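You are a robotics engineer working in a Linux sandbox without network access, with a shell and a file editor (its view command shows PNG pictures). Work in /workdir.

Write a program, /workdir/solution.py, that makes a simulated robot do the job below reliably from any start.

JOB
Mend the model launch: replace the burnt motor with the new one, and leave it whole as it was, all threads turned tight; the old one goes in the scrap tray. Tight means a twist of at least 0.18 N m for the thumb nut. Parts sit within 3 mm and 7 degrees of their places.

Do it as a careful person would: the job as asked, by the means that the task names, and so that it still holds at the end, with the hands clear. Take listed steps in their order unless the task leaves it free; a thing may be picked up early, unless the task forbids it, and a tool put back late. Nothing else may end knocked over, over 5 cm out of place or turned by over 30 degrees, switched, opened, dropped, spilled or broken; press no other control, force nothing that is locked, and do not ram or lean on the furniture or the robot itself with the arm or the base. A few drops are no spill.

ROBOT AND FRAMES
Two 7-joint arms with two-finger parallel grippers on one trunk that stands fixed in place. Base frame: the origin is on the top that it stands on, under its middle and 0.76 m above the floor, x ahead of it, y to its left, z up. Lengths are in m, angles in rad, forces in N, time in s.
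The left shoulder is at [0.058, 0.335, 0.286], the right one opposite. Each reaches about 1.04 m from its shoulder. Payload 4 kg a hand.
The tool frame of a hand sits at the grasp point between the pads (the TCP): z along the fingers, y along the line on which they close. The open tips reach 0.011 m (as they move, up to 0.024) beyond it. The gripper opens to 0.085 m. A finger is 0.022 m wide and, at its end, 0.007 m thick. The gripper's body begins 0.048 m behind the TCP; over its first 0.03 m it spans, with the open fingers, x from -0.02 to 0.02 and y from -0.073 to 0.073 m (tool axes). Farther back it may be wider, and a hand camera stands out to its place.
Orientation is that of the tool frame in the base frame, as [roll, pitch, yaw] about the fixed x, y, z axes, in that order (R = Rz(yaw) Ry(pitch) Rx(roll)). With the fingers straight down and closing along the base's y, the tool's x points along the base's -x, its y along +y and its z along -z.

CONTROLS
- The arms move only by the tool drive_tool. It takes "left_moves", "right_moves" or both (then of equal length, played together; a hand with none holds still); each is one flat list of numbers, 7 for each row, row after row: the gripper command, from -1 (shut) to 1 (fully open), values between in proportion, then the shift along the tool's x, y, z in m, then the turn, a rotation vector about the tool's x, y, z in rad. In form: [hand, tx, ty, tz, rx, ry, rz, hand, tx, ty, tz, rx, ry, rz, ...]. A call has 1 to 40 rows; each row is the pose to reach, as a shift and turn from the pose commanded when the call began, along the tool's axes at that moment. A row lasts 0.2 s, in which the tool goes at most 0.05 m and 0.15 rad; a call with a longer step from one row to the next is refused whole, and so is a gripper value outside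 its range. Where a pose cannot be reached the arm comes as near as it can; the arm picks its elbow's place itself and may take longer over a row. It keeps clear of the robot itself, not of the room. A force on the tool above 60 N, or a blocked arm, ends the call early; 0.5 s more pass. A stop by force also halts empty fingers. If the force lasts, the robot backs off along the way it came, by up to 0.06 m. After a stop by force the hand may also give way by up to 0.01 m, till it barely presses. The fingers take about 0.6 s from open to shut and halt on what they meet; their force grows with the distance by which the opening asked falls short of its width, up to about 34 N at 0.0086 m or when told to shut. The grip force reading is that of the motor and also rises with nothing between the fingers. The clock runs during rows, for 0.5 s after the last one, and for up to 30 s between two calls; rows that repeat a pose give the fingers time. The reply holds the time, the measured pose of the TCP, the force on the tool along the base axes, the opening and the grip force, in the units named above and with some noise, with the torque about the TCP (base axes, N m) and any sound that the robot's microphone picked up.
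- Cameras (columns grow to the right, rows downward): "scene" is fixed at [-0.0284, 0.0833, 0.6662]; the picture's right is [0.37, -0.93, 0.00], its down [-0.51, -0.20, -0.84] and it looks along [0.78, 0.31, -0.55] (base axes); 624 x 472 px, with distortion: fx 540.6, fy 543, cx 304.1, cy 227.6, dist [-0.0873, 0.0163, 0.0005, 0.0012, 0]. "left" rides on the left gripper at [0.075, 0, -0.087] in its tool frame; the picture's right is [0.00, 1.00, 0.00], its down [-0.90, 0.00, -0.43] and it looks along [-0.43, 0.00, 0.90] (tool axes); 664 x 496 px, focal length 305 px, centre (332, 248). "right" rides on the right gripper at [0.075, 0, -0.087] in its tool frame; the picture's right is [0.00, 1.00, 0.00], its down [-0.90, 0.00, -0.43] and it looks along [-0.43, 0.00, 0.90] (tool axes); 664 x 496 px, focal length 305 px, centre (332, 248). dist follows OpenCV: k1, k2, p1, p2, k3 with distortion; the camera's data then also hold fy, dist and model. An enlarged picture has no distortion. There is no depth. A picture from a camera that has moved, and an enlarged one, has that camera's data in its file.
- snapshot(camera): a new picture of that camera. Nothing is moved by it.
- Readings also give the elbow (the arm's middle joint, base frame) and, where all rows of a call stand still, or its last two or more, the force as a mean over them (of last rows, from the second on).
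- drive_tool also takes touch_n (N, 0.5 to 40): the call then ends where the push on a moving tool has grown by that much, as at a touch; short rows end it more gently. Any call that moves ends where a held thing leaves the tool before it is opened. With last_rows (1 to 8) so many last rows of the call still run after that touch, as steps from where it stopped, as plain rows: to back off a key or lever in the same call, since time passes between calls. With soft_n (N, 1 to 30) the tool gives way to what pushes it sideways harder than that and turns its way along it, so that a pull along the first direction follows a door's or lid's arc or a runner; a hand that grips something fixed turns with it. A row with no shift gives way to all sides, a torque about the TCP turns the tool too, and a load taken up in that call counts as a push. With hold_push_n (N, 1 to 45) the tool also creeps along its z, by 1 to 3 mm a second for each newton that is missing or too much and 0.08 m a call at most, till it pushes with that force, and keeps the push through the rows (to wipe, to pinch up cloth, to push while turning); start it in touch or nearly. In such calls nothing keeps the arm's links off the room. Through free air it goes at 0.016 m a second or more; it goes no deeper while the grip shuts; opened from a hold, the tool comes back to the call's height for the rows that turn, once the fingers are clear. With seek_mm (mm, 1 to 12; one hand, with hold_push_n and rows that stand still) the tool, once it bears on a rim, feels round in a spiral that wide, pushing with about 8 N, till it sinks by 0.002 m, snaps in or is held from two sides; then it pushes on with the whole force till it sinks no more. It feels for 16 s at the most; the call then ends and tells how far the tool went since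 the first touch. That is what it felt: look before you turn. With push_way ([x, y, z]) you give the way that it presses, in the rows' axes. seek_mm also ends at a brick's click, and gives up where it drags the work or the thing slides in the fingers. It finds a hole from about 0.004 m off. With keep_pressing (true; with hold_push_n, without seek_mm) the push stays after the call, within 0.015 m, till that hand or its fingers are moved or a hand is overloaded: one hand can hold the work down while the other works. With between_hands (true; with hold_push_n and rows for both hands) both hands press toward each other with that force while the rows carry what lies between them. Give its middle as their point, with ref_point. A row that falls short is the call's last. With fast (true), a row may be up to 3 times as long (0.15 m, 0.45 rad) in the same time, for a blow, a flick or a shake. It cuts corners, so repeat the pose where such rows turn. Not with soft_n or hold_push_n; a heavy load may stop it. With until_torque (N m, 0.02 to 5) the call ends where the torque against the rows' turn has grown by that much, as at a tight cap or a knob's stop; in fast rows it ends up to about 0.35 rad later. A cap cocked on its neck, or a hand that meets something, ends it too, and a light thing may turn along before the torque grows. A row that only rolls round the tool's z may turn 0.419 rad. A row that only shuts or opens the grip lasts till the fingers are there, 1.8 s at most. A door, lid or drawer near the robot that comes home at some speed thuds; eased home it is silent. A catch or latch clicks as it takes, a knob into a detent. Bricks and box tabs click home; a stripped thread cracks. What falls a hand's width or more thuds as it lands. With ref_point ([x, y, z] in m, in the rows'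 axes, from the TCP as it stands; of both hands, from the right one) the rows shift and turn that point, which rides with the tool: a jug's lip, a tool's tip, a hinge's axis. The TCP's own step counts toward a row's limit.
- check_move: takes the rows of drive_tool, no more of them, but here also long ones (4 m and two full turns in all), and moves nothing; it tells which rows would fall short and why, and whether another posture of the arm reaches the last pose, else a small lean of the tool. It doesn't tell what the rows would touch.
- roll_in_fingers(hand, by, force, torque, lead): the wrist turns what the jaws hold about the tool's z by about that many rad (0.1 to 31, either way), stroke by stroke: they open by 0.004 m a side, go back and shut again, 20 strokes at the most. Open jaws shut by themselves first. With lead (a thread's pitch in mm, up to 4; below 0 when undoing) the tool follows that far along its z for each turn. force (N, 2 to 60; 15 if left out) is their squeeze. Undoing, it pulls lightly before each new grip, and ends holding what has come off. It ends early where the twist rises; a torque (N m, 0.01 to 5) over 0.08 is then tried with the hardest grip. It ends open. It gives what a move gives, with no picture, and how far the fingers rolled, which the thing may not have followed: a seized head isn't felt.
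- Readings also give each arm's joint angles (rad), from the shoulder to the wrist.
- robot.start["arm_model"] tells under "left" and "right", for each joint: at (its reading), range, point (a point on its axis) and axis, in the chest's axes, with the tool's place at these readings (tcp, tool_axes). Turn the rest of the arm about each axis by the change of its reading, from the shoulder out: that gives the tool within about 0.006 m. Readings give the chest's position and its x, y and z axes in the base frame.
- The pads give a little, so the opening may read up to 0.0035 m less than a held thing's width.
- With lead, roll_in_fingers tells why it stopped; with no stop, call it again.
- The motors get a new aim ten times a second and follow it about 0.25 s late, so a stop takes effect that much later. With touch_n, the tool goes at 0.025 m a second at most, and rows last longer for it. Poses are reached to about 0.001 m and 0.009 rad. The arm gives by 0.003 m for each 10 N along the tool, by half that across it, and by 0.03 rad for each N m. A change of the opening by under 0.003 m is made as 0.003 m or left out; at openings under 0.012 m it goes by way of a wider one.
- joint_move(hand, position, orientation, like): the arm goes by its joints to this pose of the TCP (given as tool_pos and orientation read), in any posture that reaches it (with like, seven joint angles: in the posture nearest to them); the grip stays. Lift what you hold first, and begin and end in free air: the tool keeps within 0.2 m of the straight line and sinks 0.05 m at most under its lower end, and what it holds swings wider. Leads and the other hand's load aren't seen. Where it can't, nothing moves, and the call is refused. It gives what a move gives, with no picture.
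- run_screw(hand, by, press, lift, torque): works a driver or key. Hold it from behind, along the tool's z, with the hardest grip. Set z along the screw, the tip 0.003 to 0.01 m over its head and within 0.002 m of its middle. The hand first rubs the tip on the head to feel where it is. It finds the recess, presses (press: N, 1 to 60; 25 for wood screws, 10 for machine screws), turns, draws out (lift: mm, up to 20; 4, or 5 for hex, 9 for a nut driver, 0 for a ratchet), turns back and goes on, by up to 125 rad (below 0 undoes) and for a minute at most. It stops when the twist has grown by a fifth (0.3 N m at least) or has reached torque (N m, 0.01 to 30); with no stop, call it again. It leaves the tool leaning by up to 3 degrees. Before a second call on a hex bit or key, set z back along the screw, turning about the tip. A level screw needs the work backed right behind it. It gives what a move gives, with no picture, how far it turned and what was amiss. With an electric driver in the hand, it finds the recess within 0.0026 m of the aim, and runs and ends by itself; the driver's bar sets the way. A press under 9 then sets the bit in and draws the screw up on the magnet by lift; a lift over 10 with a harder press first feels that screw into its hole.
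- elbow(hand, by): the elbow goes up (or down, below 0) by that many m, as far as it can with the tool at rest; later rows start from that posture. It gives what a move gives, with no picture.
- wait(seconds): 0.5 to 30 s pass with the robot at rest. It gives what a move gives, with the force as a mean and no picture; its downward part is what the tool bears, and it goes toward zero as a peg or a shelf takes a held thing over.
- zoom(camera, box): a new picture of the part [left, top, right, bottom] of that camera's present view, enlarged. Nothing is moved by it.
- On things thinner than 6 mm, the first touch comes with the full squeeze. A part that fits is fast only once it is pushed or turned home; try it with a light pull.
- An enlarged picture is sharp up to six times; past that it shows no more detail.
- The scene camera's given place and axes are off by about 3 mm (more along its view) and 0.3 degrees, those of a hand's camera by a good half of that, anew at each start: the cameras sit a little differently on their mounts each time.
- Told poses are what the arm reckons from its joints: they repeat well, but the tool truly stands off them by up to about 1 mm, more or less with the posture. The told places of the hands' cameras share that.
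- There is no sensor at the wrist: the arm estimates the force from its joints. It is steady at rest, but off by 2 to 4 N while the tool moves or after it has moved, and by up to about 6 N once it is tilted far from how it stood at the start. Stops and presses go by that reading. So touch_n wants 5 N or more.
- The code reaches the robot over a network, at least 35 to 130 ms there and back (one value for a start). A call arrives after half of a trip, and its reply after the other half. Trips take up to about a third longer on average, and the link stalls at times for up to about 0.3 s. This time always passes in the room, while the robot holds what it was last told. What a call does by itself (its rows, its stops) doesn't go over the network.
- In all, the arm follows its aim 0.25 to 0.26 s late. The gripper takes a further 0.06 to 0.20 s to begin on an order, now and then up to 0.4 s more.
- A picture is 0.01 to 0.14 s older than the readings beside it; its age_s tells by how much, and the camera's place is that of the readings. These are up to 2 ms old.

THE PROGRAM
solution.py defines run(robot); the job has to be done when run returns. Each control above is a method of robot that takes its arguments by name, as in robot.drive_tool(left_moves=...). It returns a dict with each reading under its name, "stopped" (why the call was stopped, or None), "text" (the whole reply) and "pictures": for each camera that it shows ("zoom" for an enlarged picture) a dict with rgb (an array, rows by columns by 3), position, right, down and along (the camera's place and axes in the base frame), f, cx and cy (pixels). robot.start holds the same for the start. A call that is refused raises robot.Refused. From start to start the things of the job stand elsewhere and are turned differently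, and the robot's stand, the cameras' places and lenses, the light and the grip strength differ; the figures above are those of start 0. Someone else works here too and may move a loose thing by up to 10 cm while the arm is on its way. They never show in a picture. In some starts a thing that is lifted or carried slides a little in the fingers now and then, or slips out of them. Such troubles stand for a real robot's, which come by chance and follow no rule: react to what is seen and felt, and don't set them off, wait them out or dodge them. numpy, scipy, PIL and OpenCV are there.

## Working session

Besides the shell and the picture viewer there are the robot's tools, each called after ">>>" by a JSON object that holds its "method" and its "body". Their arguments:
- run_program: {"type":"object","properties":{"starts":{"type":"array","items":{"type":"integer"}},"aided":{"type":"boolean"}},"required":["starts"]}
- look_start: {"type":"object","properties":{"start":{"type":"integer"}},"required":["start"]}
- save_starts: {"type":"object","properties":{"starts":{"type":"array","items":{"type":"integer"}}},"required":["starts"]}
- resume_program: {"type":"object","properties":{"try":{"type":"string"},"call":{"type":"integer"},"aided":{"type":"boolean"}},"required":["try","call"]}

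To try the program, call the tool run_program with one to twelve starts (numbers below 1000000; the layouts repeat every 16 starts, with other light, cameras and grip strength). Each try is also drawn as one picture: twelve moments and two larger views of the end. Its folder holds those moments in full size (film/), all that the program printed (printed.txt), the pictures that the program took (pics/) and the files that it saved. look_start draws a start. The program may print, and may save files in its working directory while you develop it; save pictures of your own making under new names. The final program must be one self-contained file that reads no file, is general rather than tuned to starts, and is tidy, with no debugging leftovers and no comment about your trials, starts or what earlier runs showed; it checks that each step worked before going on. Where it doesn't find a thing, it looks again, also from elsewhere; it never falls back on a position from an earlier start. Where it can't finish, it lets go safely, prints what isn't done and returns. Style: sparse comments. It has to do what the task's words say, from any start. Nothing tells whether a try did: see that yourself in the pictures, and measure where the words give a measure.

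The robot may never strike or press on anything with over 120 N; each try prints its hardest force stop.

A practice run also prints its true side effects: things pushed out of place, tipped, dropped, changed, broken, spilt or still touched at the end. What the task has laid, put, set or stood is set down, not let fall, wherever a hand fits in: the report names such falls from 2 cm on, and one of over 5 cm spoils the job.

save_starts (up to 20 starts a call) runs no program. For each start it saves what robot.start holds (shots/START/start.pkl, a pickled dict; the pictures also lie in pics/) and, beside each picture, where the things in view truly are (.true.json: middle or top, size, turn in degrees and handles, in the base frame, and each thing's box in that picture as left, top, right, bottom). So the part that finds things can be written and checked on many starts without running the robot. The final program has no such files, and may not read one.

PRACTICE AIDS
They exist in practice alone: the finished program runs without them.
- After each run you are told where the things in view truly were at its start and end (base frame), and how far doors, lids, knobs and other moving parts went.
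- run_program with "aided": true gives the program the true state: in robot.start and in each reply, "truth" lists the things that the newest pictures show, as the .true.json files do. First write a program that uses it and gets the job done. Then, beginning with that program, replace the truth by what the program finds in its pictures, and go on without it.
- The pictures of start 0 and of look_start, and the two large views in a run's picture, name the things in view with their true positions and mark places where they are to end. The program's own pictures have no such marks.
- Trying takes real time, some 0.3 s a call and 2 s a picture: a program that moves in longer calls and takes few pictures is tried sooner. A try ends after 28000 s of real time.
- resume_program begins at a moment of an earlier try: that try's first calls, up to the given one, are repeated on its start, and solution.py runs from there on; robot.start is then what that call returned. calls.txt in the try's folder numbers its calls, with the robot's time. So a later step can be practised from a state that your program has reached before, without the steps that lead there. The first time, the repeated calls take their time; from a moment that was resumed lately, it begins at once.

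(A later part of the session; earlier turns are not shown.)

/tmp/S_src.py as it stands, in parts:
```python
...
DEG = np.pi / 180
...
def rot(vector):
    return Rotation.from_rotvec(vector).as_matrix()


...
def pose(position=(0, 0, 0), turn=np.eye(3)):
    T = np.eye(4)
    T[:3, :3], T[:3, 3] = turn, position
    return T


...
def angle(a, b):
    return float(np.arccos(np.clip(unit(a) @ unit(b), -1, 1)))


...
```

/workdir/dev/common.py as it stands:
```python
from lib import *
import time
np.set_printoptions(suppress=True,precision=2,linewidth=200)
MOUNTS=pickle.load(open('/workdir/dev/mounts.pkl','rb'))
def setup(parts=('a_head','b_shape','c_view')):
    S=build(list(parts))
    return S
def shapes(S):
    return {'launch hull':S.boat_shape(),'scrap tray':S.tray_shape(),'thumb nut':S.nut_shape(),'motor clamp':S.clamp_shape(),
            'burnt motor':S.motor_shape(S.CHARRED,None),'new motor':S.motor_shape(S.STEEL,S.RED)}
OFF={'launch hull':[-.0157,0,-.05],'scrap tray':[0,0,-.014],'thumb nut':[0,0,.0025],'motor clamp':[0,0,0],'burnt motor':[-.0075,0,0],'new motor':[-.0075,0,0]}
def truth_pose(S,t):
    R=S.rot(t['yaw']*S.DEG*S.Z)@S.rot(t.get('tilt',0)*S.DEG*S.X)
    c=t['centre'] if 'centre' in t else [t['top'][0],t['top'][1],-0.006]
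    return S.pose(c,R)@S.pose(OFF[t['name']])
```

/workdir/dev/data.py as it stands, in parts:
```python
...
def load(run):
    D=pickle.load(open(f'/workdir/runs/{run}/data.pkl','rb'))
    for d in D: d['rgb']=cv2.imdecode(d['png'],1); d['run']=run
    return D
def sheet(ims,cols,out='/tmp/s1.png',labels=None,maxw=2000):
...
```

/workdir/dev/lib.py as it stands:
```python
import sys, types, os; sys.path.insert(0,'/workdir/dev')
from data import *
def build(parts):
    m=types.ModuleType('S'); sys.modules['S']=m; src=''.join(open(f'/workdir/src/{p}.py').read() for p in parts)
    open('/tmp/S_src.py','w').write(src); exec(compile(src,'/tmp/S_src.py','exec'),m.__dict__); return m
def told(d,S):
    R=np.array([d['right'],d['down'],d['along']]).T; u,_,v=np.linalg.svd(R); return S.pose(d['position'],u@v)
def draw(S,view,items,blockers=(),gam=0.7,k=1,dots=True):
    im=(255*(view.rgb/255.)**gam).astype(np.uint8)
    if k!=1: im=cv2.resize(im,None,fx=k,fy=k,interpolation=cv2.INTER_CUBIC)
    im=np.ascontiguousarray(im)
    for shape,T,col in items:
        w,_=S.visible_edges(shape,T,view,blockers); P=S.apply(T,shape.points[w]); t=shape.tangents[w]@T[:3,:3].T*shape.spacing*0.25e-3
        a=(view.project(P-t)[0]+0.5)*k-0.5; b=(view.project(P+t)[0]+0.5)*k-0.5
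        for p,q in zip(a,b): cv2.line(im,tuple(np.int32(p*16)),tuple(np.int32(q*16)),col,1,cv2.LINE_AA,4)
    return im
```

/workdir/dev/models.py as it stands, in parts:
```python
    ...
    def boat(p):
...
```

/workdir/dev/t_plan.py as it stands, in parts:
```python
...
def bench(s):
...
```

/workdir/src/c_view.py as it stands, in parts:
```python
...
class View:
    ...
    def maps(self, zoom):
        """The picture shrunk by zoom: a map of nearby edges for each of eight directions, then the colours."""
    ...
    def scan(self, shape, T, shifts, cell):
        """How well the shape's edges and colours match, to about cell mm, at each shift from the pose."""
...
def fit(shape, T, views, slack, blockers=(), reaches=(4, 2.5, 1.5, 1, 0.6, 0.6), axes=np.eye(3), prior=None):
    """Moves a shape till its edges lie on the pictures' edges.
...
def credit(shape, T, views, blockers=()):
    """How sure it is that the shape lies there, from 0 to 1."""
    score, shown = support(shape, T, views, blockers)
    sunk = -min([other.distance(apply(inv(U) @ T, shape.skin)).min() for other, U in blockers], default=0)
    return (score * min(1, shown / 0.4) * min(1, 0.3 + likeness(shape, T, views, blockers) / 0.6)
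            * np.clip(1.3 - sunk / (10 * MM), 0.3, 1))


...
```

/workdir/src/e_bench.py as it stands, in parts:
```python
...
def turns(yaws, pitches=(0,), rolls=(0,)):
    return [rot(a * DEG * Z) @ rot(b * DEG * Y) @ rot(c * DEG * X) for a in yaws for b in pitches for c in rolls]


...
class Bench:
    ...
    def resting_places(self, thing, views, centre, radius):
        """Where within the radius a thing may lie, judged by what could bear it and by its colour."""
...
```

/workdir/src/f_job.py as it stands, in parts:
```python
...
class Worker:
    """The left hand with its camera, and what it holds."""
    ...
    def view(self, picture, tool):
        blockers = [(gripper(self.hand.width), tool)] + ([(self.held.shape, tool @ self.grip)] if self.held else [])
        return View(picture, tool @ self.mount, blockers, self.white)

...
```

```bash
cd /workdir && cut -c1-190 runs/015_start103/log.txt | head -120
```

```text
   0.0 #0    survey 
   9.2 #5     calibrate -> True (0.4 0.0 1.9) 
  25.4 #11    track_boat -> True n3 0.71 at (719.6 495.2 -20.6) yaw 3.5 tilt 0.0 | err (-0.8 0.1 -0.6) tyaw 3.0 ttilt 0 
  25.4 #11    track_boat -> True n3 0.71 at (719.6 495.2 -20.5) yaw 3.5 tilt 0.0 | err (-0.8 0.2 -0.5) tyaw 3.0 ttilt 0 
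  25.4 #11   survey -> at (719.6 495.2 -20.5) yaw 3.5 tilt 0.0 | err (-0.8 0.2 -0.5) tyaw 3.0 ttilt 0; at (798.2 319.1 -21.4) yaw -38.3 tilt 0.0 | err (-0.8 1.1 -1.4) tyaw 141.0 ttilt 0; at 
  25.4 #11   bring thumb nut -> table ========
  25.4 #11    locate thumb nut
  31.4 #15     track_boat -> True n2 0.81 at (719.7 495.2 -20.6) yaw 3.5 tilt 0.0 | err (-0.7 0.1 -0.6) tyaw 3.0 ttilt 0 
  31.4 #15     spot -> 0.81 at (719.7 495.1 76.6) yaw 3.6 tilt 0.1 | err (-0.3 0.1 -0.9) tyaw 3.0 ttilt 0 
  31.4 #15    unscrew 
  35.0 #17     track_boat -> True n1 0.73 at (720.1 495.2 -19.9) yaw 3.5 tilt 0.0 | err (-0.2 0.1 0.1) tyaw 3.0 ttilt 0 
 167.1 #76     close_on -> width 26.9 grip (0.7 0.0 16.8) credit 0.45 
 168.3 #77    put table
 168.3 #78     feel_grip -> True 0.84 grip (-0.4 0.0 17.3) at (720.4 495.2 93.0) yaw 149.3 tilt 0.7 | err (0.4 -0.8 -0.5) tyaw -127.0 ttilt 1 
 175.0 #80     lower -> True aim (669.8 350.3 7.3) lean 1 wrist [53. 37.] off (-0.2 -0.6 0.1) 
 178.3 #82    locate thumb nut
 184.3 #87     spot -> 0.92 at (669.3 350.2 -9.6) yaw 70.8 tilt 0.5 | err (0.3 0.2 -0.1) tyaw 132.0 ttilt 0 
 184.3 #87   bring motor clamp -> table ========
 184.3 #87    locate motor clamp
 191.8 #91     track_boat -> True n2 0.76 at (719.5 495.1 -20.0) yaw 3.5 tilt 0.0 | err (-0.9 0.0 -0.0) tyaw 3.0 ttilt 0 
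 191.8 #91     spot -> 0.89 at (724.4 495.3 61.9) yaw 3.6 tilt 0.2 | err (-0.6 0.3 -0.1) tyaw 3.0 ttilt 0 
 191.8 #91    pick motor clamp (724.4 495.2 78.9) lean 0 wrist [ 76. -10.] width 20 open 29 gap 2.8
 199.0 #93     track_boat -> True n1 0.79 at (719.8 494.9 -19.9) yaw 3.5 tilt 0.0 | err (-0.5 -0.2 0.1) tyaw 3.0 ttilt 0 
 204.7 #96     close_on -> width 19.9 grip (-1.0 0.0 17.3) credit 0.89 
 206.8 #97    put table
 206.8 #98     feel_grip -> True 0.87 grip (-0.9 -0.0 17.0) at (724.1 495.9 87.7) yaw 3.6 tilt 0.1 | err (0.1 -0.1 0.7) tyaw 4.0 ttilt 0 
 215.8 #100    STOP drive_tool stopped in row 8 (left hand): the force on the tool changed by as much as was asked; the commanded pose now lies on the row's line, as far along as the tool go
 215.8 #100    lower -> True aim (570.4 345.4 4.2) lean 0 wrist [38. 18.] off (0.4 0.3 0.1) 
 218.4 #102   locate motor clamp
 224.1 #107    spot -> 0.86 at (570.0 345.2 -14.9) yaw 18.6 tilt 0.5 | err (-0.0 0.2 0.1) tyaw 19.0 ttilt 0 
 224.1 #107  bring burnt motor -> tray ========
 224.1 #107   locate burnt motor
 232.3 #111    track_boat -> True n2 0.77 at (720.1 495.0 -20.3) yaw 3.5 tilt 0.0 | err (-0.3 -0.1 -0.3) tyaw 3.0 ttilt 0 
 232.3 #111    spot -> 0.57 at (755.3 497.4 45.2) yaw 3.0 tilt 0.5 | err (-0.2 -0.2 -0.8) tyaw 3.0 ttilt 0 
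 232.3 #111   pick burnt motor (753.8 497.2 61.8) lean 5 wrist [ 69. -11.] width 30 open 39 gap 1.0
 237.8 #113    track_boat -> True n1 0.79 at (720.1 494.9 -19.9) yaw 3.5 tilt 0.0 | err (-0.2 -0.2 0.1) tyaw 3.0 ttilt 0 
 245.3 #119    close_on -> width 30.0 grip (0.3 0.0 16.1) credit 0.48 
 246.9 #120   put tray
 246.9 #121    feel_grip -> True 0.36 grip (0.8 -0.0 15.6) at (755.4 497.2 66.4) yaw 3.2 tilt 0.9 | err (-0.2 -0.4 0.5) tyaw 3.0 ttilt 0 
 257.8 #125    lower -> True aim (796.4 317.7 10.9) lean 4 wrist [74.  5.] off (0.9 -0.4 1.1) 
 260.8 #127   locate burnt motor
 266.9 #132    spot -> 0.66 at (798.9 317.8 -3.6) yaw 3.4 tilt 1.0 | err (-0.6 0.2 0.5) tyaw 3.0 ttilt 0 
 266.9 #132  bring new motor -> seat ========
 266.9 #132   locate new motor
 276.1 #136    spot -> 0.75 at (625.6 284.1 -8.9) yaw -104.9 tilt 0.2 | err (-0.3 0.8 -0.9) tyaw -105.0 ttilt 0 
 276.1 #136   pick new motor (626.0 285.5 7.7) lean 5 wrist [  49. -107.] width 30 open 39 gap 4.4
 282.2 #138    track_boat -> False n1 0.00 at (720.1 494.9 -19.9) yaw 3.5 tilt 0.0 | err (-0.2 -0.2 0.1) tyaw 3.0 ttilt 0 
 287.1 #141    close_on -> width 30.0 grip (0.1 0.0 17.1) credit 0.65 
 288.5 #142   put seat
 288.5 #143    feel_grip -> True 0.71 grip (0.6 0.0 16.2) at (626.5 284.9 7.6) yaw -104.4 tilt 1.1 | err (-0.4 -0.4 0.7) tyaw -104.0 ttilt 0 
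 295.0 #145    feel_grip -> True 0.79 grip (0.8 0.0 15.8) at (755.7 497.2 69.1) yaw 3.5 tilt 0.1 | err (0.1 -0.4 1.1) tyaw 3.0 ttilt 1 
 295.0 #146    track_boat -> True n1 0.72 at (719.8 495.1 -19.9) yaw 3.5 tilt 0.0 | err (-0.5 0.0 0.1) tyaw 3.0 ttilt 0 
 299.4 #148    lower -> True aim (753.7 497.2 61.3) lean 4 wrist [ 72. -10.] off (1.3 0.6 1.3) 
 302.5 #150   locate new motor
 308.3 #155    track_boat -> True n2 0.79 at (719.6 495.1 -20.1) yaw 3.5 tilt 0.0 | err (-0.7 0.1 -0.1) tyaw 3.0 ttilt 0 
 308.3 #155    spot -> 0.76 at (755.7 497.8 45.5) yaw 3.5 tilt 0.5 | err (-0.8 0.3 -0.5) tyaw 4.0 ttilt 0 
 308.3 #155  bring motor clamp -> seat ========
 308.3 #155   locate motor clamp
 317.7 #159    spot -> 0.86 at (569.7 345.4 -15.4) yaw 18.6 tilt 0.4 | err (-0.3 0.4 -0.4) tyaw 19.0 ttilt 0 
 317.7 #159   pick motor clamp (569.7 345.5 5.1) lean 0 wrist [38. 17.] width 20 open 29 gap 3.7
 321.4 #161    track_boat -> False n1 0.00 at (719.6 495.1 -20.1) yaw 3.5 tilt 0.0 | err (-0.7 0.1 -0.1) tyaw 3.0 ttilt 0 
 326.2 #164    close_on -> width 19.9 grip (-0.3 0.0 20.7) credit 0.97 
 327.6 #165   put seat
 327.6 #166    feel_grip -> True 0.93 grip (-0.4 0.0 21.0) at (569.4 345.5 -0.3) yaw 18.6 tilt 0.7 | err (-0.6 0.5 -0.3) tyaw 19.0 ttilt 0 
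 333.3 #168    feel_grip -> True 0.88 grip (0.1 -0.0 20.2) at (725.8 495.6 90.8) yaw 3.6 tilt 0.5 | err (-0.2 -0.4 0.8) tyaw 4.0 ttilt 0 
 333.3 #169    track_boat -> True n1 0.77 at (719.9 495.0 -19.6) yaw 3.5 tilt 0.0 | err (-0.5 0.0 0.4) tyaw 3.0 ttilt 0 
 340.8 #174    lower -> True aim (724.8 495.5 82.6) lean 1 wrist [ 77. -10.] off (0.5 -0.2 0.0) 
 343.9 #176   locate motor clamp
 350.6 #181    track_boat -> True n2 0.74 at (719.7 495.1 -20.3) yaw 3.5 tilt 0.0 | err (-0.6 0.1 -0.3) tyaw 3.0 ttilt 0 
 350.6 #181    spot -> 0.90 at (725.0 495.1 61.5) yaw 3.7 tilt 0.3 | err (0.0 0.1 -0.5) tyaw 4.0 ttilt 0 
 350.6 #181  bring thumb nut -> seat ========
 350.6 #181   locate thumb nut
 358.7 #185    spot -> 0.92 at (669.2 350.4 -9.6) yaw 73.3 tilt 0.2 | err (0.2 0.4 -0.1) tyaw 132.0 ttilt 0 
 358.7 #185   pick thumb nut (669.2 350.3 7.3) lean 0 wrist [54. 27.] width 26 open 35 gap 4.4
 365.4 #187    track_boat -> False n1 0.00 at (719.7 495.1 -20.3) yaw 3.5 tilt 0.0 | err (-0.6 0.1 -0.3) tyaw 3.0 ttilt 0 
 370.2 #190    close_on -> width 26.0 grip (0.1 0.0 16.3) credit 0.79 
 371.6 #191   put seat
 371.6 #192    feel_grip -> True 0.87 grip (-0.2 0.0 15.9) at (669.2 349.9 5.4) yaw 73.0 tilt 0.8 | err (0.2 -0.1 -0.1) tyaw 133.0 ttilt 1 
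 376.0 #194    feel_grip -> True 0.75 grip (0.0 -0.0 15.6) at (719.5 494.7 97.0) yaw 63.8 tilt 0.2 | err (0.5 -0.3 0.5) tyaw 124.0 ttilt 0 
 376.0 #195    track_boat -> True n1 0.72 at (720.1 495.3 -19.7) yaw 3.4 tilt 0.0 | err (-0.2 0.2 0.4) tyaw 3.0 ttilt 0 
 382.6 #200    STOP drive_tool stopped in row 11 (left hand): the force on the tool changed by as much as was asked; the commanded pose now lies on the row's line, as far along as the tool g
 384.3 #201    STOP drive_tool stopped in row 4 (left hand): the force on the tool changed by as much as was asked; the commanded pose now lies on the row's line, as far along as the tool go
 384.3 #201    lower -> False aim (720.1 495.3 93.5) lean 0 wrist [76.  5.] off (-0.2 -0.2 5.2) 
 385.5 #203    feel_grip -> True 0.81 grip (0.2 -0.0 14.5) at (720.5 495.7 98.3) yaw 67.9 tilt 0.2 | err (0.5 0.7 0.8) tyaw 133.0 ttilt 0 
 386.5 #205    feel_grip -> True 0.85 grip (-0.0 -0.0 14.8) at (720.0 495.3 95.9) yaw 67.3 tilt 0.3 | err (0.0 0.3 0.4) tyaw 129.0 ttilt 1 
 386.5 #206    track_boat -> True n1 0.75 at (719.7 495.2 -19.8) yaw 3.5 tilt 0.0 | err (-0.6 0.1 0.2) tyaw 3.0 ttilt 0 
 392.4 #211    STOP drive_tool stopped in row 8 (left hand): the force on the tool changed by as much as was asked; the commanded pose now lies on the row's line, as far along as the tool go
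 394.1 #212    STOP drive_tool stopped in row 5 (left hand): the force on the tool changed by as much as was asked; the commanded pose now lies on the row's line, as far along as the tool go
 394.1 #212    lower -> False aim (719.2 495.9 92.6) lean 0 wrist [77. -3.] off (0.6 -0.6 6.1) 
 395.3 #214    feel_grip -> True 0.85 grip (-0.1 -0.0 14.8) at (718.3 496.1 96.3) yaw 64.5 tilt 0.1 | err (-0.7 0.0 -0.2) tyaw 125.0 ttilt 0 
 396.4 #216    feel_grip -> True 0.87 grip (-0.1 -0.0 14.8) at (718.6 496.0 96.5) yaw 64.1 tilt 0.2 | err (-0.4 -0.1 0.0) tyaw 124.0 ttilt 0 
 396.4 #217    track_boat -> True n1 0.74 at (719.4 495.3 -19.7) yaw 3.4 tilt 0.0 | err (0.0 0.3 0.3) tyaw 3.0 ttilt 0 
 402.7 #222    STOP drive_tool stopped in row 10 (left hand): the force on the tool changed by as much as was asked; the commanded pose now lies on the row's line, as far along as the tool g
 404.6 #223    STOP drive_tool stopped in row 5 (left hand): the force on the tool changed by as much as was asked; the commanded pose now lies on the row's line, as far along as the tool go
 404.6 #223    lower -> False aim (719.4 494.5 92.7) lean 0 wrist [77. -4.] off (0.1 0.7 6.0) 
 405.8 #225    feel_grip -> True 0.85 grip (-0.1 -0.0 14.7) at (719.8 494.4 96.4) yaw 63.0 tilt 0.4 | err (-0.2 0.4 -0.1) tyaw 123.0 ttilt 0 
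 406.8 #227    feel_grip -> True 0.86 grip (-0.1 -0.0 14.7) at (719.8 494.3 96.2) yaw 63.5 tilt 0.3 | err (-0.2 0.3 0.7) tyaw 124.0 ttilt 0 
 406.8 #228    track_boat -> True n1 0.73 at (718.5 494.8 -19.9) yaw 3.5 tilt 0.0 | err (0.2 -0.3 0.1) tyaw 4.0 ttilt 0 
 412.9 #233    STOP drive_tool stopped in row 10 (left hand): the force on the tool changed by as much as was asked; the commanded pose now lies on the row's line, as far along as the tool g
 414.8 #234    STOP drive_tool stopped in row 5 (left hand): the force on the tool changed by as much as was asked; the commanded pose now lies on the row's line, as far along as the tool go
 414.8 #234    lower -> False aim (719.5 495.3 92.5) lean 1 wrist [78. -3.] off (-0.7 -0.5 6.1) 
 416.8 #236    feel_grip -> True 0.86 grip (-0.1 -0.0 14.7) at (719.0 495.7 95.8) yaw 63.5 tilt 0.6 | err (0.1 -0.3 0.3) tyaw 123.0 ttilt 0 
 426.0 #239    STOP drive_tool stopped in row 7 (left hand): the force on the tool changed by as much as was asked; the commanded pose now lies on the row's line, as far along as the tool go
 426.0 #239    lower -> True aim (654.9 350.4 4.6) lean 1 wrist [52. 39.] off (-0.2 0.2 1.2) 
 428.6 #241   locate thumb nut
 435.0 #246    spot -> 0.92 at (654.2 350.3 -10.0) yaw 4.6 tilt 0.1 | err (0.1 0.3 -0.5) tyaw 154.0 ttilt 0 
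 435.0 #246   pick thumb nut (654.2 350.3 6.9) lean 0 wrist [  51. -132.] width 26 open 35 gap 4.4
 446.3 #249    track_boat -> False n1 0.00 at (718.5 494.8 -19.9) yaw 3.5 tilt 0.0 | err (0.2 -0.3 0.1) tyaw 3.0 ttilt 0 
 454.3 #256    close_on -> width 24.8 grip (-0.6 0.0 16.0) credit 0.87 
 455.7 #257   put seat
 455.7 #258    feel_grip -> True 0.89 grip (-0.8 -0.0 15.0) at (655.2 351.4 6.9) yaw 10.4 tilt 0.2 | err (0.2 0.4 0.4) tyaw 163.0 ttilt 0 
 460.8 #260    feel_grip -> True 0.83 grip (-0.6 -0.0 14.6) at (718.7 494.2 96.8) yaw 154.8 tilt 0.3 | err (-0.3 0.2 0.3) tyaw -54.0 ttilt 0 
 460.8 #261    track_boat -> True n1 0.74 at (718.4 494.9 -19.6) yaw 3.5 tilt 0.0 | err (0.0 -0.1 0.4) tyaw 3.0 ttilt 0 
 467.1 #266    STOP drive_tool stopped in row 10 (left hand): the force on the tool changed by as much as was asked; the commanded pose now lies on the row's line, as far along as the tool g
 468.8 #267    STOP drive_tool stopped in row 5 (left hand): the force on the tool changed by as much as was asked; the commanded pose now lies on the row's line, as far along as the tool go
 468.8 #267    lower -> False aim (719.0 495.0 92.6) lean 0 wrist [77. -2.] off (-0.4 -0.0 6.1) 
 470.0 #269    feel_grip -> True 0.82 grip (-0.6 0.0 14.6) at (718.3 495.3 96.0) yaw 153.6 tilt 0.2 | err (0.3 0.3 0.5) tyaw -56.0 ttilt 0 
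 471.0 #271    feel_grip -> True 0.82 grip (-0.6 -0.0 14.6) at (718.5 495.4 96.3) yaw 153.3 tilt 0.1 | err (0.5 0.3 0.8) tyaw -57.0 ttilt 0 
 471.0 #272    track_boat -> True n1 0.72 at (717.5 495.0 -19.6) yaw 3.4 tilt 0.0 | err (0.2 -0.1 0.4) tyaw 3.0 ttilt 0 
 477.2 #277    STOP drive_tool stopped in row 9 (left hand): the force on the tool changed by as much as was asked; the commanded pose now lies on the row's line, as far along as the tool go
```

```bash
cd /workdir && cat > dev/lg.sh <<'E'
#!/bin/sh
# lg.sh run [grep -v pattern] : compact log
sed -E 's/stopped in row [0-9]+ \(left hand\): //; s/the force on the tool changed by as much as was asked[^[]*/TOUCH /; s/; the commanded pose[^[]*/ /; s/ tilt 0.0 \| err/ err/; s/ \| err/ err/; s/ +/ /g' /workdir/runs/$1/log.txt | grep -v "track_boat -> False n1" | cut -c1-${2:-170}
E
chmod +x dev/lg.sh; dev/lg.sh 015_start107 | grep -v "track_boat -> True" | grep -v "STOP drive_tool TOUCH" | awk 'NR>16' | grep -n "" | sed -n '1,38p'; echo ...; dev/lg.sh 015_start107 260| grep -B6 -A14 -E "does not reach" | head -40
```

```text
1: 186.3 #92 pick motor clamp (715.4 495.3 77.2) lean 0 wrist [74. -7.] width 20 open 29 gap 2.8
2: 200.7 #98 close_on -> width 20.0 grip (0.4 0.0 17.2) credit 0.97 
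3: 202.7 #99 put table
4: 202.7 #100 feel_grip -> True 0.96 grip (0.5 -0.0 16.6) at (715.9 496.4 87.3) yaw 6.4 tilt 0.1 err (-0.1 -0.6 -0.7) tyaw 6.0 ttilt 0 
5: 211.0 #102 lower -> True aim (755.6 319.2 4.3) lean 0 wrist [71. 23.] off (1.1 0.5 -0.5) 
6: 213.6 #104 locate motor clamp
7: 220.2 #109 spot -> 0.98 at (757.1 319.9 -15.6) yaw 21.5 tilt 0.3 err (0.1 -1.1 -0.6) tyaw 21.0 ttilt 0 
8: 220.2 #109 bring burnt motor -> tray ========
9: 220.2 #109 locate burnt motor
10: 228.1 #113 spot -> 0.71 at (746.7 499.1 45.1) yaw 6.3 tilt 0.8 err (0.1 -1.0 -0.8) tyaw 6.0 ttilt 0 
11: 228.1 #113 pick burnt motor (746.7 499.3 61.8) lean 1 wrist [81. -8.] width 30 open 39 gap 1.4
12: 239.9 #119 close_on -> width 30.0 grip (-0.2 0.0 16.7) credit 0.65 
13: 241.5 #120 put tray
14: 241.5 #121 feel_grip -> True 0.77 grip (0.2 0.0 16.6) at (747.2 499.2 66.2) yaw 6.6 tilt 0.9 err (0.6 -0.9 0.3) tyaw 7.0 ttilt 0 
15: 253.8 #125 lower -> True aim (597.5 274.5 11.7) lean 1 wrist [44. -3.] off (0.3 -0.6 0.5) 
16: 256.7 #127 locate burnt motor
17: 262.6 #132 spot -> 0.79 at (597.5 273.5 -5.5) yaw -9.0 tilt 0.8 err (-0.1 -1.6 -1.4) tyaw -9.0 ttilt 0 
18: 262.6 #132 bring new motor -> seat ========
19: 262.6 #132 locate new motor
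20: 271.4 #136 spot -> 0.82 at (863.0 329.5 -9.1) yaw 107.4 tilt 0.3 err (-0.2 -1.4 -1.1) tyaw 107.0 ttilt 0 
21: 271.4 #136 pick new motor (858.4 333.1 9.8) lean 21 wrist [ 63. -85.] width 30 open 39 gap 3.5
22: 286.6 #145 close_on -> width 30.0 grip (-0.2 0.0 19.8) credit 0.87 
23: 287.9 #146 put seat
24: 287.9 #147 feel_grip -> True 0.92 grip (0.1 -0.0 20.0) at (860.3 332.5 5.6) yaw 107.3 tilt 0.6 err (0.1 -2.3 0.5) tyaw 107.0 ttilt 0 
25: 293.9 #149 lower -> True aim (766.6 261.6 9.8) lean 21 wrist [ 79. -138.] off (0.2 0.8 0.6) 
26: 296.4 #151 locate new motor
27: 303.3 #156 spot -> 0.88 at (766.1 254.9 -9.6) yaw 51.0 tilt 1.1 err (-1.2 -1.3 -1.4) tyaw 51.0 ttilt 0 
28: 303.3 #156 pick new motor (766.0 255.0 7.1) lean 0 wrist [75. 57.] width 30 open 39 gap 4.4
29: 314.8 #161 close_on -> width 30.0 grip (0.2 0.0 17.0) credit 0.77 
30: 316.2 #162 put seat
31: 316.2 #163 feel_grip -> True 0.88 grip (0.5 -0.0 16.4) at (766.9 254.8 6.5) yaw 50.8 tilt 0.8 err (-0.4 -1.4 -0.4) tyaw 51.0 ttilt 0 
32: 321.9 #165 feel_grip -> True 0.91 grip (0.5 -0.0 16.2) at (747.6 498.2 68.2) yaw 6.5 tilt 0.3 err (0.1 -1.0 0.1) tyaw 6.0 ttilt 1 
33: 328.8 #171 lower -> True aim (746.0 498.6 61.0) lean 1 wrist [82. -7.] off (1.0 0.3 0.9) 
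34: 331.3 #173 locate new motor
35: 337.2 #178 spot -> 0.86 at (746.8 498.3 44.0) yaw 6.1 tilt 0.4 err (-0.7 -1.9 -2.0) tyaw 6.0 ttilt 0 
36: 337.2 #178 bring motor clamp -> seat ========
37: 337.2 #178 locate motor clamp
38: 345.9 #182 spot -> 0.93 at (756.9 319.9 -16.3) yaw 21.5 tilt 0.2 err (-0.1 -1.1 -1.3) tyaw 21.0 ttilt 0 
...
 522.3 #316 feel_grip -> True 0.87 grip (0.6 0.0 16.6) at (709.3 493.6 95.3) yaw 37.0 tilt 0.2 err (0.3 -1.4 -1.2) tyaw 7.0 ttilt 0 
 522.3 #317 track_boat -> True n1 0.84 at (705.8 492.4 -20.9) yaw 7.5 err (0.4 -1.5 -0.9) tyaw 7.0 ttilt 0 
 528.2 #322 STOP drive_tool TOUCH [0.7051, 0.4922, 0.0996] [-0.2, -0.7, 1.6] [-0.058, 1.086, 0.592, 0.813, -0.538, 1.367, 0.091] 
 529.9 #323 STOP drive_tool TOUCH [0.705, 0.4922, 0.0995] [-0.1, -0.8, 1.9] [-0.054, 1.08, 0.59, 0.826, -0.534, 1.356, 0.091] 
 529.9 #323 lower -> False aim (705.2 492.4 93.4) lean 0 wrist [73. 9.] off (-0.2 -0.2 6.1) 
 531.0 #325 feel_grip -> True 0.91 grip (1.0 0.0 16.6) at (704.7 492.6 89.6) yaw 32.5 tilt 2.1 err (0.6 -1.4 0.1) tyaw 0.0 ttilt 2 
thumb nut: the arm does not reach its aim
 535.9 #330 recover Trouble('the arm does not reach its aim')
 537.1 #331 STOP drive_tool TOUCH [0.7049, 0.493, 0.113] [1.4, -1.3, 0.0] [-0.04, 1.04, 0.599, 0.876, -0.536, 1.318, 0.019] 
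 541.2 #333 locate thumb nut
 547.6 #339 track_boat -> True n2 0.63 at (705.2 493.3 -20.7) yaw 6.2 err (3.8 -1.0 -0.7) tyaw 6.0 ttilt 0 
 547.6 #339 spot -> 0.37 at (720.7 485.7 73.4) yaw 34.0 tilt 21.0 err (1.0 -4.8 -8.9) tyaw 69.0 ttilt 90 
 557.9 #345 track_boat -> True n3 0.61 at (702.9 493.4 -20.7) yaw 6.0 err (1.6 -0.9 -0.7) tyaw 6.0 ttilt 0 
 557.9 #345 spot -> 0.71 at (721.3 487.5 79.0) yaw -113.0 tilt 90.3 err (0.0 -1.6 -1.0) tyaw 69.0 ttilt 90 
 557.9 #345 pick thumb nut (722.0 485.2 95.7) lean 8 wrist [ 79. 152.] width 26 open 35 gap 4.4
 570.0 #348 track_boat -> True n1 0.90 at (701.2 493.3 -20.5) yaw 6.1 err (-0.2 -1.0 -0.5) tyaw 6.0 ttilt 0 
 578.4 #355 close_on -> width 24.8 grip (-0.3 0.0 16.9) credit 0.84 
 579.8 #356 put seat
 579.8 #357 feel_grip -> True 0.85 grip (0.1 0.0 16.3) at (721.4 485.6 94.8) yaw -120.9 tilt 91.3 err (0.0 -0.5 -0.1) tyaw 71.0 ttilt 91 
 586.8 #359 STOP drive_tool the held thing left the tool [0.7522, 0.3305, 0.0294] [2.0, -0.5, 1.0] [0.176, 1.162, 0.476, 0.846, -0.442, 1.143, 0.084] left joints allow a turn about the tool's z of: [3.316, -3.316] | stopped in row 1 (left hand): the held thing
thumb nut: the part slipped out of the fingers
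 586.8 #359 recover Dropped('the part slipped out of the fingers')
```

```bash
cd /workdir && dev/lg.sh 015_start107 230| awk '/slipped/&&!f{f=1;for(i=NR-5;i<NR;i++)print a[i]} {a[NR]=$0} f' | head -64
```

```text
 570.0 #348 track_boat -> True n1 0.90 at (701.2 493.3 -20.5) yaw 6.1 err (-0.2 -1.0 -0.5) tyaw 6.0 ttilt 0 
 578.4 #355 close_on -> width 24.8 grip (-0.3 0.0 16.9) credit 0.84 
 579.8 #356 put seat
 579.8 #357 feel_grip -> True 0.85 grip (0.1 0.0 16.3) at (721.4 485.6 94.8) yaw -120.9 tilt 91.3 err (0.0 -0.5 -0.1) tyaw 71.0 ttilt 91 
 586.8 #359 STOP drive_tool the held thing left the tool [0.7522, 0.3305, 0.0294] [2.0, -0.5, 1.0] [0.176, 1.162, 0.476, 0.846, -0.442, 1.143, 0.084] left joints allow a turn about the tool's z of: [3.316, -3.316] | stopped in row
thumb nut: the part slipped out of the fingers
 586.8 #359 recover Dropped('the part slipped out of the fingers')
 588.2 #360 locate thumb nut
 598.6 #367 spot -> 0.37 at (742.0 328.5 -9.1) yaw -32.8 tilt 161.8 err (-4.5 -1.1 0.3) tyaw 94.0 ttilt 90 
 608.4 #373 spot -> 0.39 at (742.9 329.3 -11.3) yaw -82.2 tilt 25.2 err (-4.5 1.3 -6.6) tyaw 94.0 ttilt 90 
 618.1 #379 spot -> 0.37 at (741.9 328.1 -10.0) yaw -155.6 tilt 18.9 err (-5.6 -0.3 -5.4) tyaw 94.0 ttilt 90 
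 628.2 #385 spot -> 0.40 at (743.2 328.2 -10.2) yaw -171.2 tilt 41.3 err (-2.2 -0.4 -5.1) tyaw 94.0 ttilt 90 
 638.6 #391 spot -> 0.36 at (740.7 327.9 -15.1) yaw -75.8 tilt 19.6 err (-7.1 -1.0 -10.4) tyaw 94.0 ttilt 90 
 648.1 #397 spot -> 0.37 at (742.5 327.4 -10.4) yaw 112.2 tilt 37.3 err (-4.3 -3.1 -5.4) tyaw 94.0 ttilt 90 
 658.4 #403 spot -> 0.34 at (745.9 327.5 -8.1) yaw -62.9 tilt 20.5 err (-0.9 -0.7 -3.5) tyaw 94.0 ttilt 90 
 670.3 #409 spot -> 0.36 at (742.9 327.3 -7.7) yaw -65.4 tilt 23.6 err (-4.1 -0.7 -3.0) tyaw 94.0 ttilt 90 
 680.2 #415 spot -> 0.26 at (743.0 328.3 -8.2) yaw -132.4 tilt 148.4 err (-4.8 -1.8 0.9) tyaw 94.0 ttilt 90 
 690.4 #421 spot -> 0.44 at (742.7 328.0 -8.6) yaw 86.1 tilt 23.1 err (-4.6 -1.9 -3.9) tyaw 94.0 ttilt 90 
 703.3 #427 track_boat -> True n3 0.81 at (701.7 493.3 -20.7) yaw 6.0 err (0.3 -1.0 -0.8) tyaw 6.0 ttilt 0 
 703.3 #427 spot -> 0.27 at (782.0 502.7 46.2) yaw -56.1 tilt 64.7 err (34.7 175.9 52.1) tyaw 94.0 ttilt 90 
 715.7 #433 track_boat -> True n3 0.82 at (701.6 492.7 -20.7) yaw 6.2 err (0.2 -1.6 -0.7) tyaw 6.0 ttilt 0 
 715.7 #433 spot -> 0.29 at (778.1 502.7 49.4) yaw -33.1 tilt 69.3 err (31.1 176.1 55.6) tyaw 94.0 ttilt 90 
 726.0 #439 track_boat -> True n3 0.84 at (701.6 492.9 -20.9) yaw 6.2 err (0.2 -1.4 -0.9) tyaw 6.0 ttilt 0 
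 726.0 #439 spot -> 0.22 at (807.8 509.5 40.2) yaw -126.2 tilt 103.4 err (61.1 178.1 47.8) tyaw 94.0 ttilt 90 
 738.6 #445 track_boat -> True n3 0.81 at (701.9 493.4 -20.5) yaw 6.1 err (0.5 -0.9 -0.5) tyaw 6.0 ttilt 0 
 738.6 #445 spot -> 0.37 at (681.8 485.9 70.8) yaw 73.7 tilt 61.1 err (-64.9 154.7 76.6) tyaw 94.0 ttilt 90 
 749.6 #451 track_boat -> True n3 0.88 at (701.7 493.3 -20.8) yaw 6.2 err (0.3 -1.0 -0.8) tyaw 6.0 ttilt 0 
 749.6 #451 spot -> 0.21 at (685.5 494.5 75.4) yaw -54.5 tilt 74.0 err (-61.7 167.8 81.7) tyaw 94.0 ttilt 90 
thumb nut: the thumb nut is not to be seen
 749.6 #451 recover Trouble('the thumb nut is not to be seen')
 754.2 #453 locate thumb nut
 762.9 #459 spot -> 0.32 at (744.6 328.0 -14.6) yaw -39.9 tilt 24.3 err (-3.4 -0.9 -9.9) tyaw 94.0 ttilt 90 
 773.1 #465 spot -> 0.88 at (744.4 327.9 -8.0) yaw -85.6 tilt 90.1 err (-0.1 -1.0 -1.0) tyaw 94.0 ttilt 90 
 773.1 #465 pick thumb nut (734.3 333.6 12.6) lean 44 wrist [ 28. -96.] width 26 open 35 gap 0.5
 786.5 #470 close_on -> width 26.0 grip (-4.3 0.0 23.1) credit 0.84 
 787.9 #471 put seat
 787.9 #472 feel_grip -> True 0.89 grip (-5.0 0.5 25.5) at (736.9 327.9 3.8) yaw -74.0 tilt 92.3 err (0.4 -0.9 -0.1) tyaw 94.0 ttilt 90 
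 800.9 #474 lower -> True aim (743.6 298.4 6.3) lean 44 wrist [ 81. -65.] off (0.2 -0.1 -1.6) 
 803.4 #476 locate thumb nut
 811.7 #481 spot -> 0.95 at (746.2 315.5 -10.5) yaw 55.6 tilt 1.4 err (-0.7 -1.5 -1.0) tyaw 26.0 ttilt 0 
 811.7 #481 pick thumb nut (746.0 315.5 8.4) lean 1 wrist [ 67. -78.] width 26 open 35 gap 4.3
 822.8 #486 close_on -> width 26.0 grip (0.1 0.0 19.0) credit 0.91 
 824.1 #487 put seat
 824.1 #488 feel_grip -> True 0.94 grip (0.4 -0.0 18.9) at (745.7 316.5 4.2) yaw 56.3 tilt 0.3 err (-0.3 -0.5 -1.3) tyaw 26.0 ttilt 0 
 828.7 #490 feel_grip -> True 0.93 grip (0.5 -0.1 18.8) at (701.6 493.2 96.9) yaw 156.5 tilt 0.4 err (-0.4 -0.8 -0.6) tyaw 126.0 ttilt 1 
 828.7 #491 track_boat -> True n1 0.84 at (701.8 493.1 -20.6) yaw 6.1 err (0.4 -1.2 -0.6) tyaw 6.0 ttilt 0 
 834.6 #496 STOP drive_tool TOUCH [0.702, 0.4933, 0.1011] [1.7, 0.1, 1.1] [0.141, 1.414, 1.737, 0.845, -1.534, 1.794, 0.365] 
 836.3 #497 STOP drive_tool TOUCH [0.702, 0.4933, 0.1011] [1.3, 0.2, 1.0] [0.143, 1.41, 1.728, 0.848, -1.525, 1.787, 0.375] 
 836.3 #497 lower -> False aim (701.7 492.4 95.7) lean 2 wrist [74. 8.] off (0.3 0.9 5.4) 
 837.5 #499 feel_grip -> True 0.94 grip (-0.2 -0.0 18.6) at (699.9 491.3 90.8) yaw 161.1 tilt 2.8 err (-0.2 -0.7 -0.7) tyaw 132.0 ttilt 3 
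 841.1 #504 feel_grip -> True 0.94 grip (-0.1 -0.0 19.2) at (702.6 493.3 96.4) yaw 157.7 tilt 5.0 err (0.4 -0.7 -1.1) tyaw 128.0 ttilt 5 
 846.6 #506 STOP drive_tool the force on the tool passed its limit at 62 N (the readings are from after the stop) [0.7268, 0.3704, 0.0707] [0.0, 3.8, 4.1] [0.428, 1.473, 1.749, 0.976, -1.508, 1.658, -0.677] left joints allow a tur
thumb nut: the force on the tool passed its limit at 62 N (the readings are from after the stop) 
 846.6 #506 recover Trouble('the force on the tool passed its limit at 62 N (the readings are from after the stop) 
 847.8 #507 STOP drive_tool TOUCH [0.7265, 0.3713, 0.0714] [-0.7, 4.4, 3.5] [0.429, 1.48, 1.766, 0.977, -1.518, 1.663, -0.681] 
 850.8 #509 locate thumb nut
 857.4 #514 spot -> 0.46 at (725.4 386.0 -4.7) yaw 105.7 tilt 80.5 err (2.5 -16.1 -44.1) tyaw -171.0 ttilt 90 
 867.2 #520 spot -> 0.30 at (703.2 429.0 -12.9) yaw 32.0 tilt 97.3 err (-21.0 31.4 -51.6) tyaw -171.0 ttilt 90 
 880.7 #527 spot -> 0.46 at (689.8 420.1 57.0) yaw 114.0 tilt 58.0 err (-33.3 18.2 16.6) tyaw -171.0 ttilt 90 
 890.4 #533 spot -> 0.33 at (690.7 422.8 65.1) yaw 131.0 tilt 51.0 err (-32.4 21.1 24.5) tyaw -171.0 ttilt 90 
 902.3 #539 spot -> 0.40 at (686.8 444.8 0.5) yaw 81.6 tilt 69.0 err (-39.4 44.0 -39.4) tyaw -171.0 ttilt 90 
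 913.3 #545 spot -> 0.46 at (720.2 446.9 0.8) yaw 93.8 tilt 133.5 err (-4.1 48.7 -36.5) tyaw -171.0 ttilt 90 
 923.4 #551 spot -> 0.37 at (740.1 445.7 54.6) yaw 88.7 tilt 61.8 err (17.1 43.7 14.4) tyaw -171.0 ttilt 90 
 933.5 #557 spot -> 0.48 at (688.9 380.7 -21.8) yaw 171.8 tilt 117.9 err (-37.3 -19.5 -59.7) tyaw -171.0 ttilt 90 
```

```bash
cd /workdir && cat >> dev/common.py <<'E'
ALL=('a_head','b_shape','c_view','d_hand','e_bench','f_job')
class FakeRobot:
    Refused=type('Refused',(Exception,),{})
    def __init__(s): s.start=pickle.load(open('/workdir/shots/0/start.pkl','rb'))
def replay(S,run,ns,D=None):
    """worker in the state of the last picture, and the views with these call numbers"""
    D=D or load(run); ds=[d for d in D if d['n'] in ns]; w=S.Worker(FakeRobot()); d=ds[-1]; b=w.bench
    N={t.name:t for t in (b.boat,b.tray,*b.parts)}
    for n,T in d['poses'].items(): N[n].pose=T
    if b.boat.pose is not None: b.table=b.boat.pose[2,3]
    w.mount,w.white=d['mount'],d['white']; vs=[]
    for d in ds:
        w.hand.width=d['width']; w.hand.pose=w.hand.aim=d['tool']; w.held=N.get(d['held']); w.grip=d['grip']; vs.append(w.view(d,d['tool']))
    return w,N,vs,ds
E
cat > /tmp/a.py <<'E'
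import sys; sys.path.insert(0,'/workdir/dev')
from common import *
S=setup(ALL); D=load('015_start107'); DEG=S.DEG
w,N,vs,ds=replay(S,'',range(368,374),D); nut=w.bench.nut
T0=S.pose([.7444,.3279,-.008],S.rot(-85.6*DEG*S.Z)@S.rot(90*DEG*S.Y))
best=max(((S.credit(nut.shape,T,vs),T) for T in [S.fit(nut.shape,S.pose(T0[:3,3],R),vs,S.FREE) for R in S.turns(range(0,360,20),[90])]),key=lambda p:p[0]); print(best[0],best[1][:3,3],best[1][:3,2])
T=best[1]; pl=w.bench.resting_places(nut,vs,T[:3,3],0.03); print(len(pl),np.linalg.norm(pl-T[:3,3],axis=1).min())
mid=pl.mean(0); res=[]
for R in nut.turns:
    sc=sum(v.scan(nut.shape,S.pose(mid,R),pl-mid,3) for v in vs)/len(vs); res.append((sc.max(),S.angle(R[:,2],T[:3,2])/DEG,np.linalg.norm(pl[sc.argmax()]-T[:3,3])*1e3,S.angle(R[:,2],S.Z)/DEG))
res=np.array(sorted(res,reverse=True)); print(res[:5]); print([(i,r) for i,r in enumerate(res) if r[1]<23])
print('true',[v.scan(nut.shape,T,np.zeros((1,3)),3) for v in vs])
ims=[draw(S,v,[(nut.shape,T,(0,255,255))]) for v in vs]
z=[k[1] for k in vs[0].cache if isinstance(k,tuple)][0]; print(z)
ims+=[cv2.resize((np.clip(np.dstack([v.maps(z)[:8].max(0)]*2+[v.maps(z)[10]]),0,1)*255).astype(np.uint8),(664,496),interpolation=0) for v in vs]
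sheet(ims,3,maxw=1500)
E
python3 /tmp/a.py
```

```text
0.8390721208934977 [ 0.74  0.33 -0.01] [-1.   -0.05 -0.  ]
1125 0.0012043945378812163
[[  0.54  92.68   2.8  157.5 ]
 [  0.53  87.28   1.2  157.5 ]
 [  0.53  67.51   2.8  157.5 ]
 [  0.53  68.52   2.8  157.5 ]
 [  0.53  92.72   2.8   22.5 ]]
[(61, array([ 0.46, 22.7 ,  4.18, 67.5 ])), (63, array([ 0.45,  2.92,  2.8 , 90.  ])), (86, array([ 0.43, 17.08,  2.8 , 90.  ])), (90, array([  0.42,  22.66,   1.2 , 112.5 ])), (104, array([ 0.4 , 22.92,  6.8 , 90.  ]))]
true [array([0.37], dtype=float32), array([0.47], dtype=float32), array([0.48], dtype=float32)]
0.0625
```

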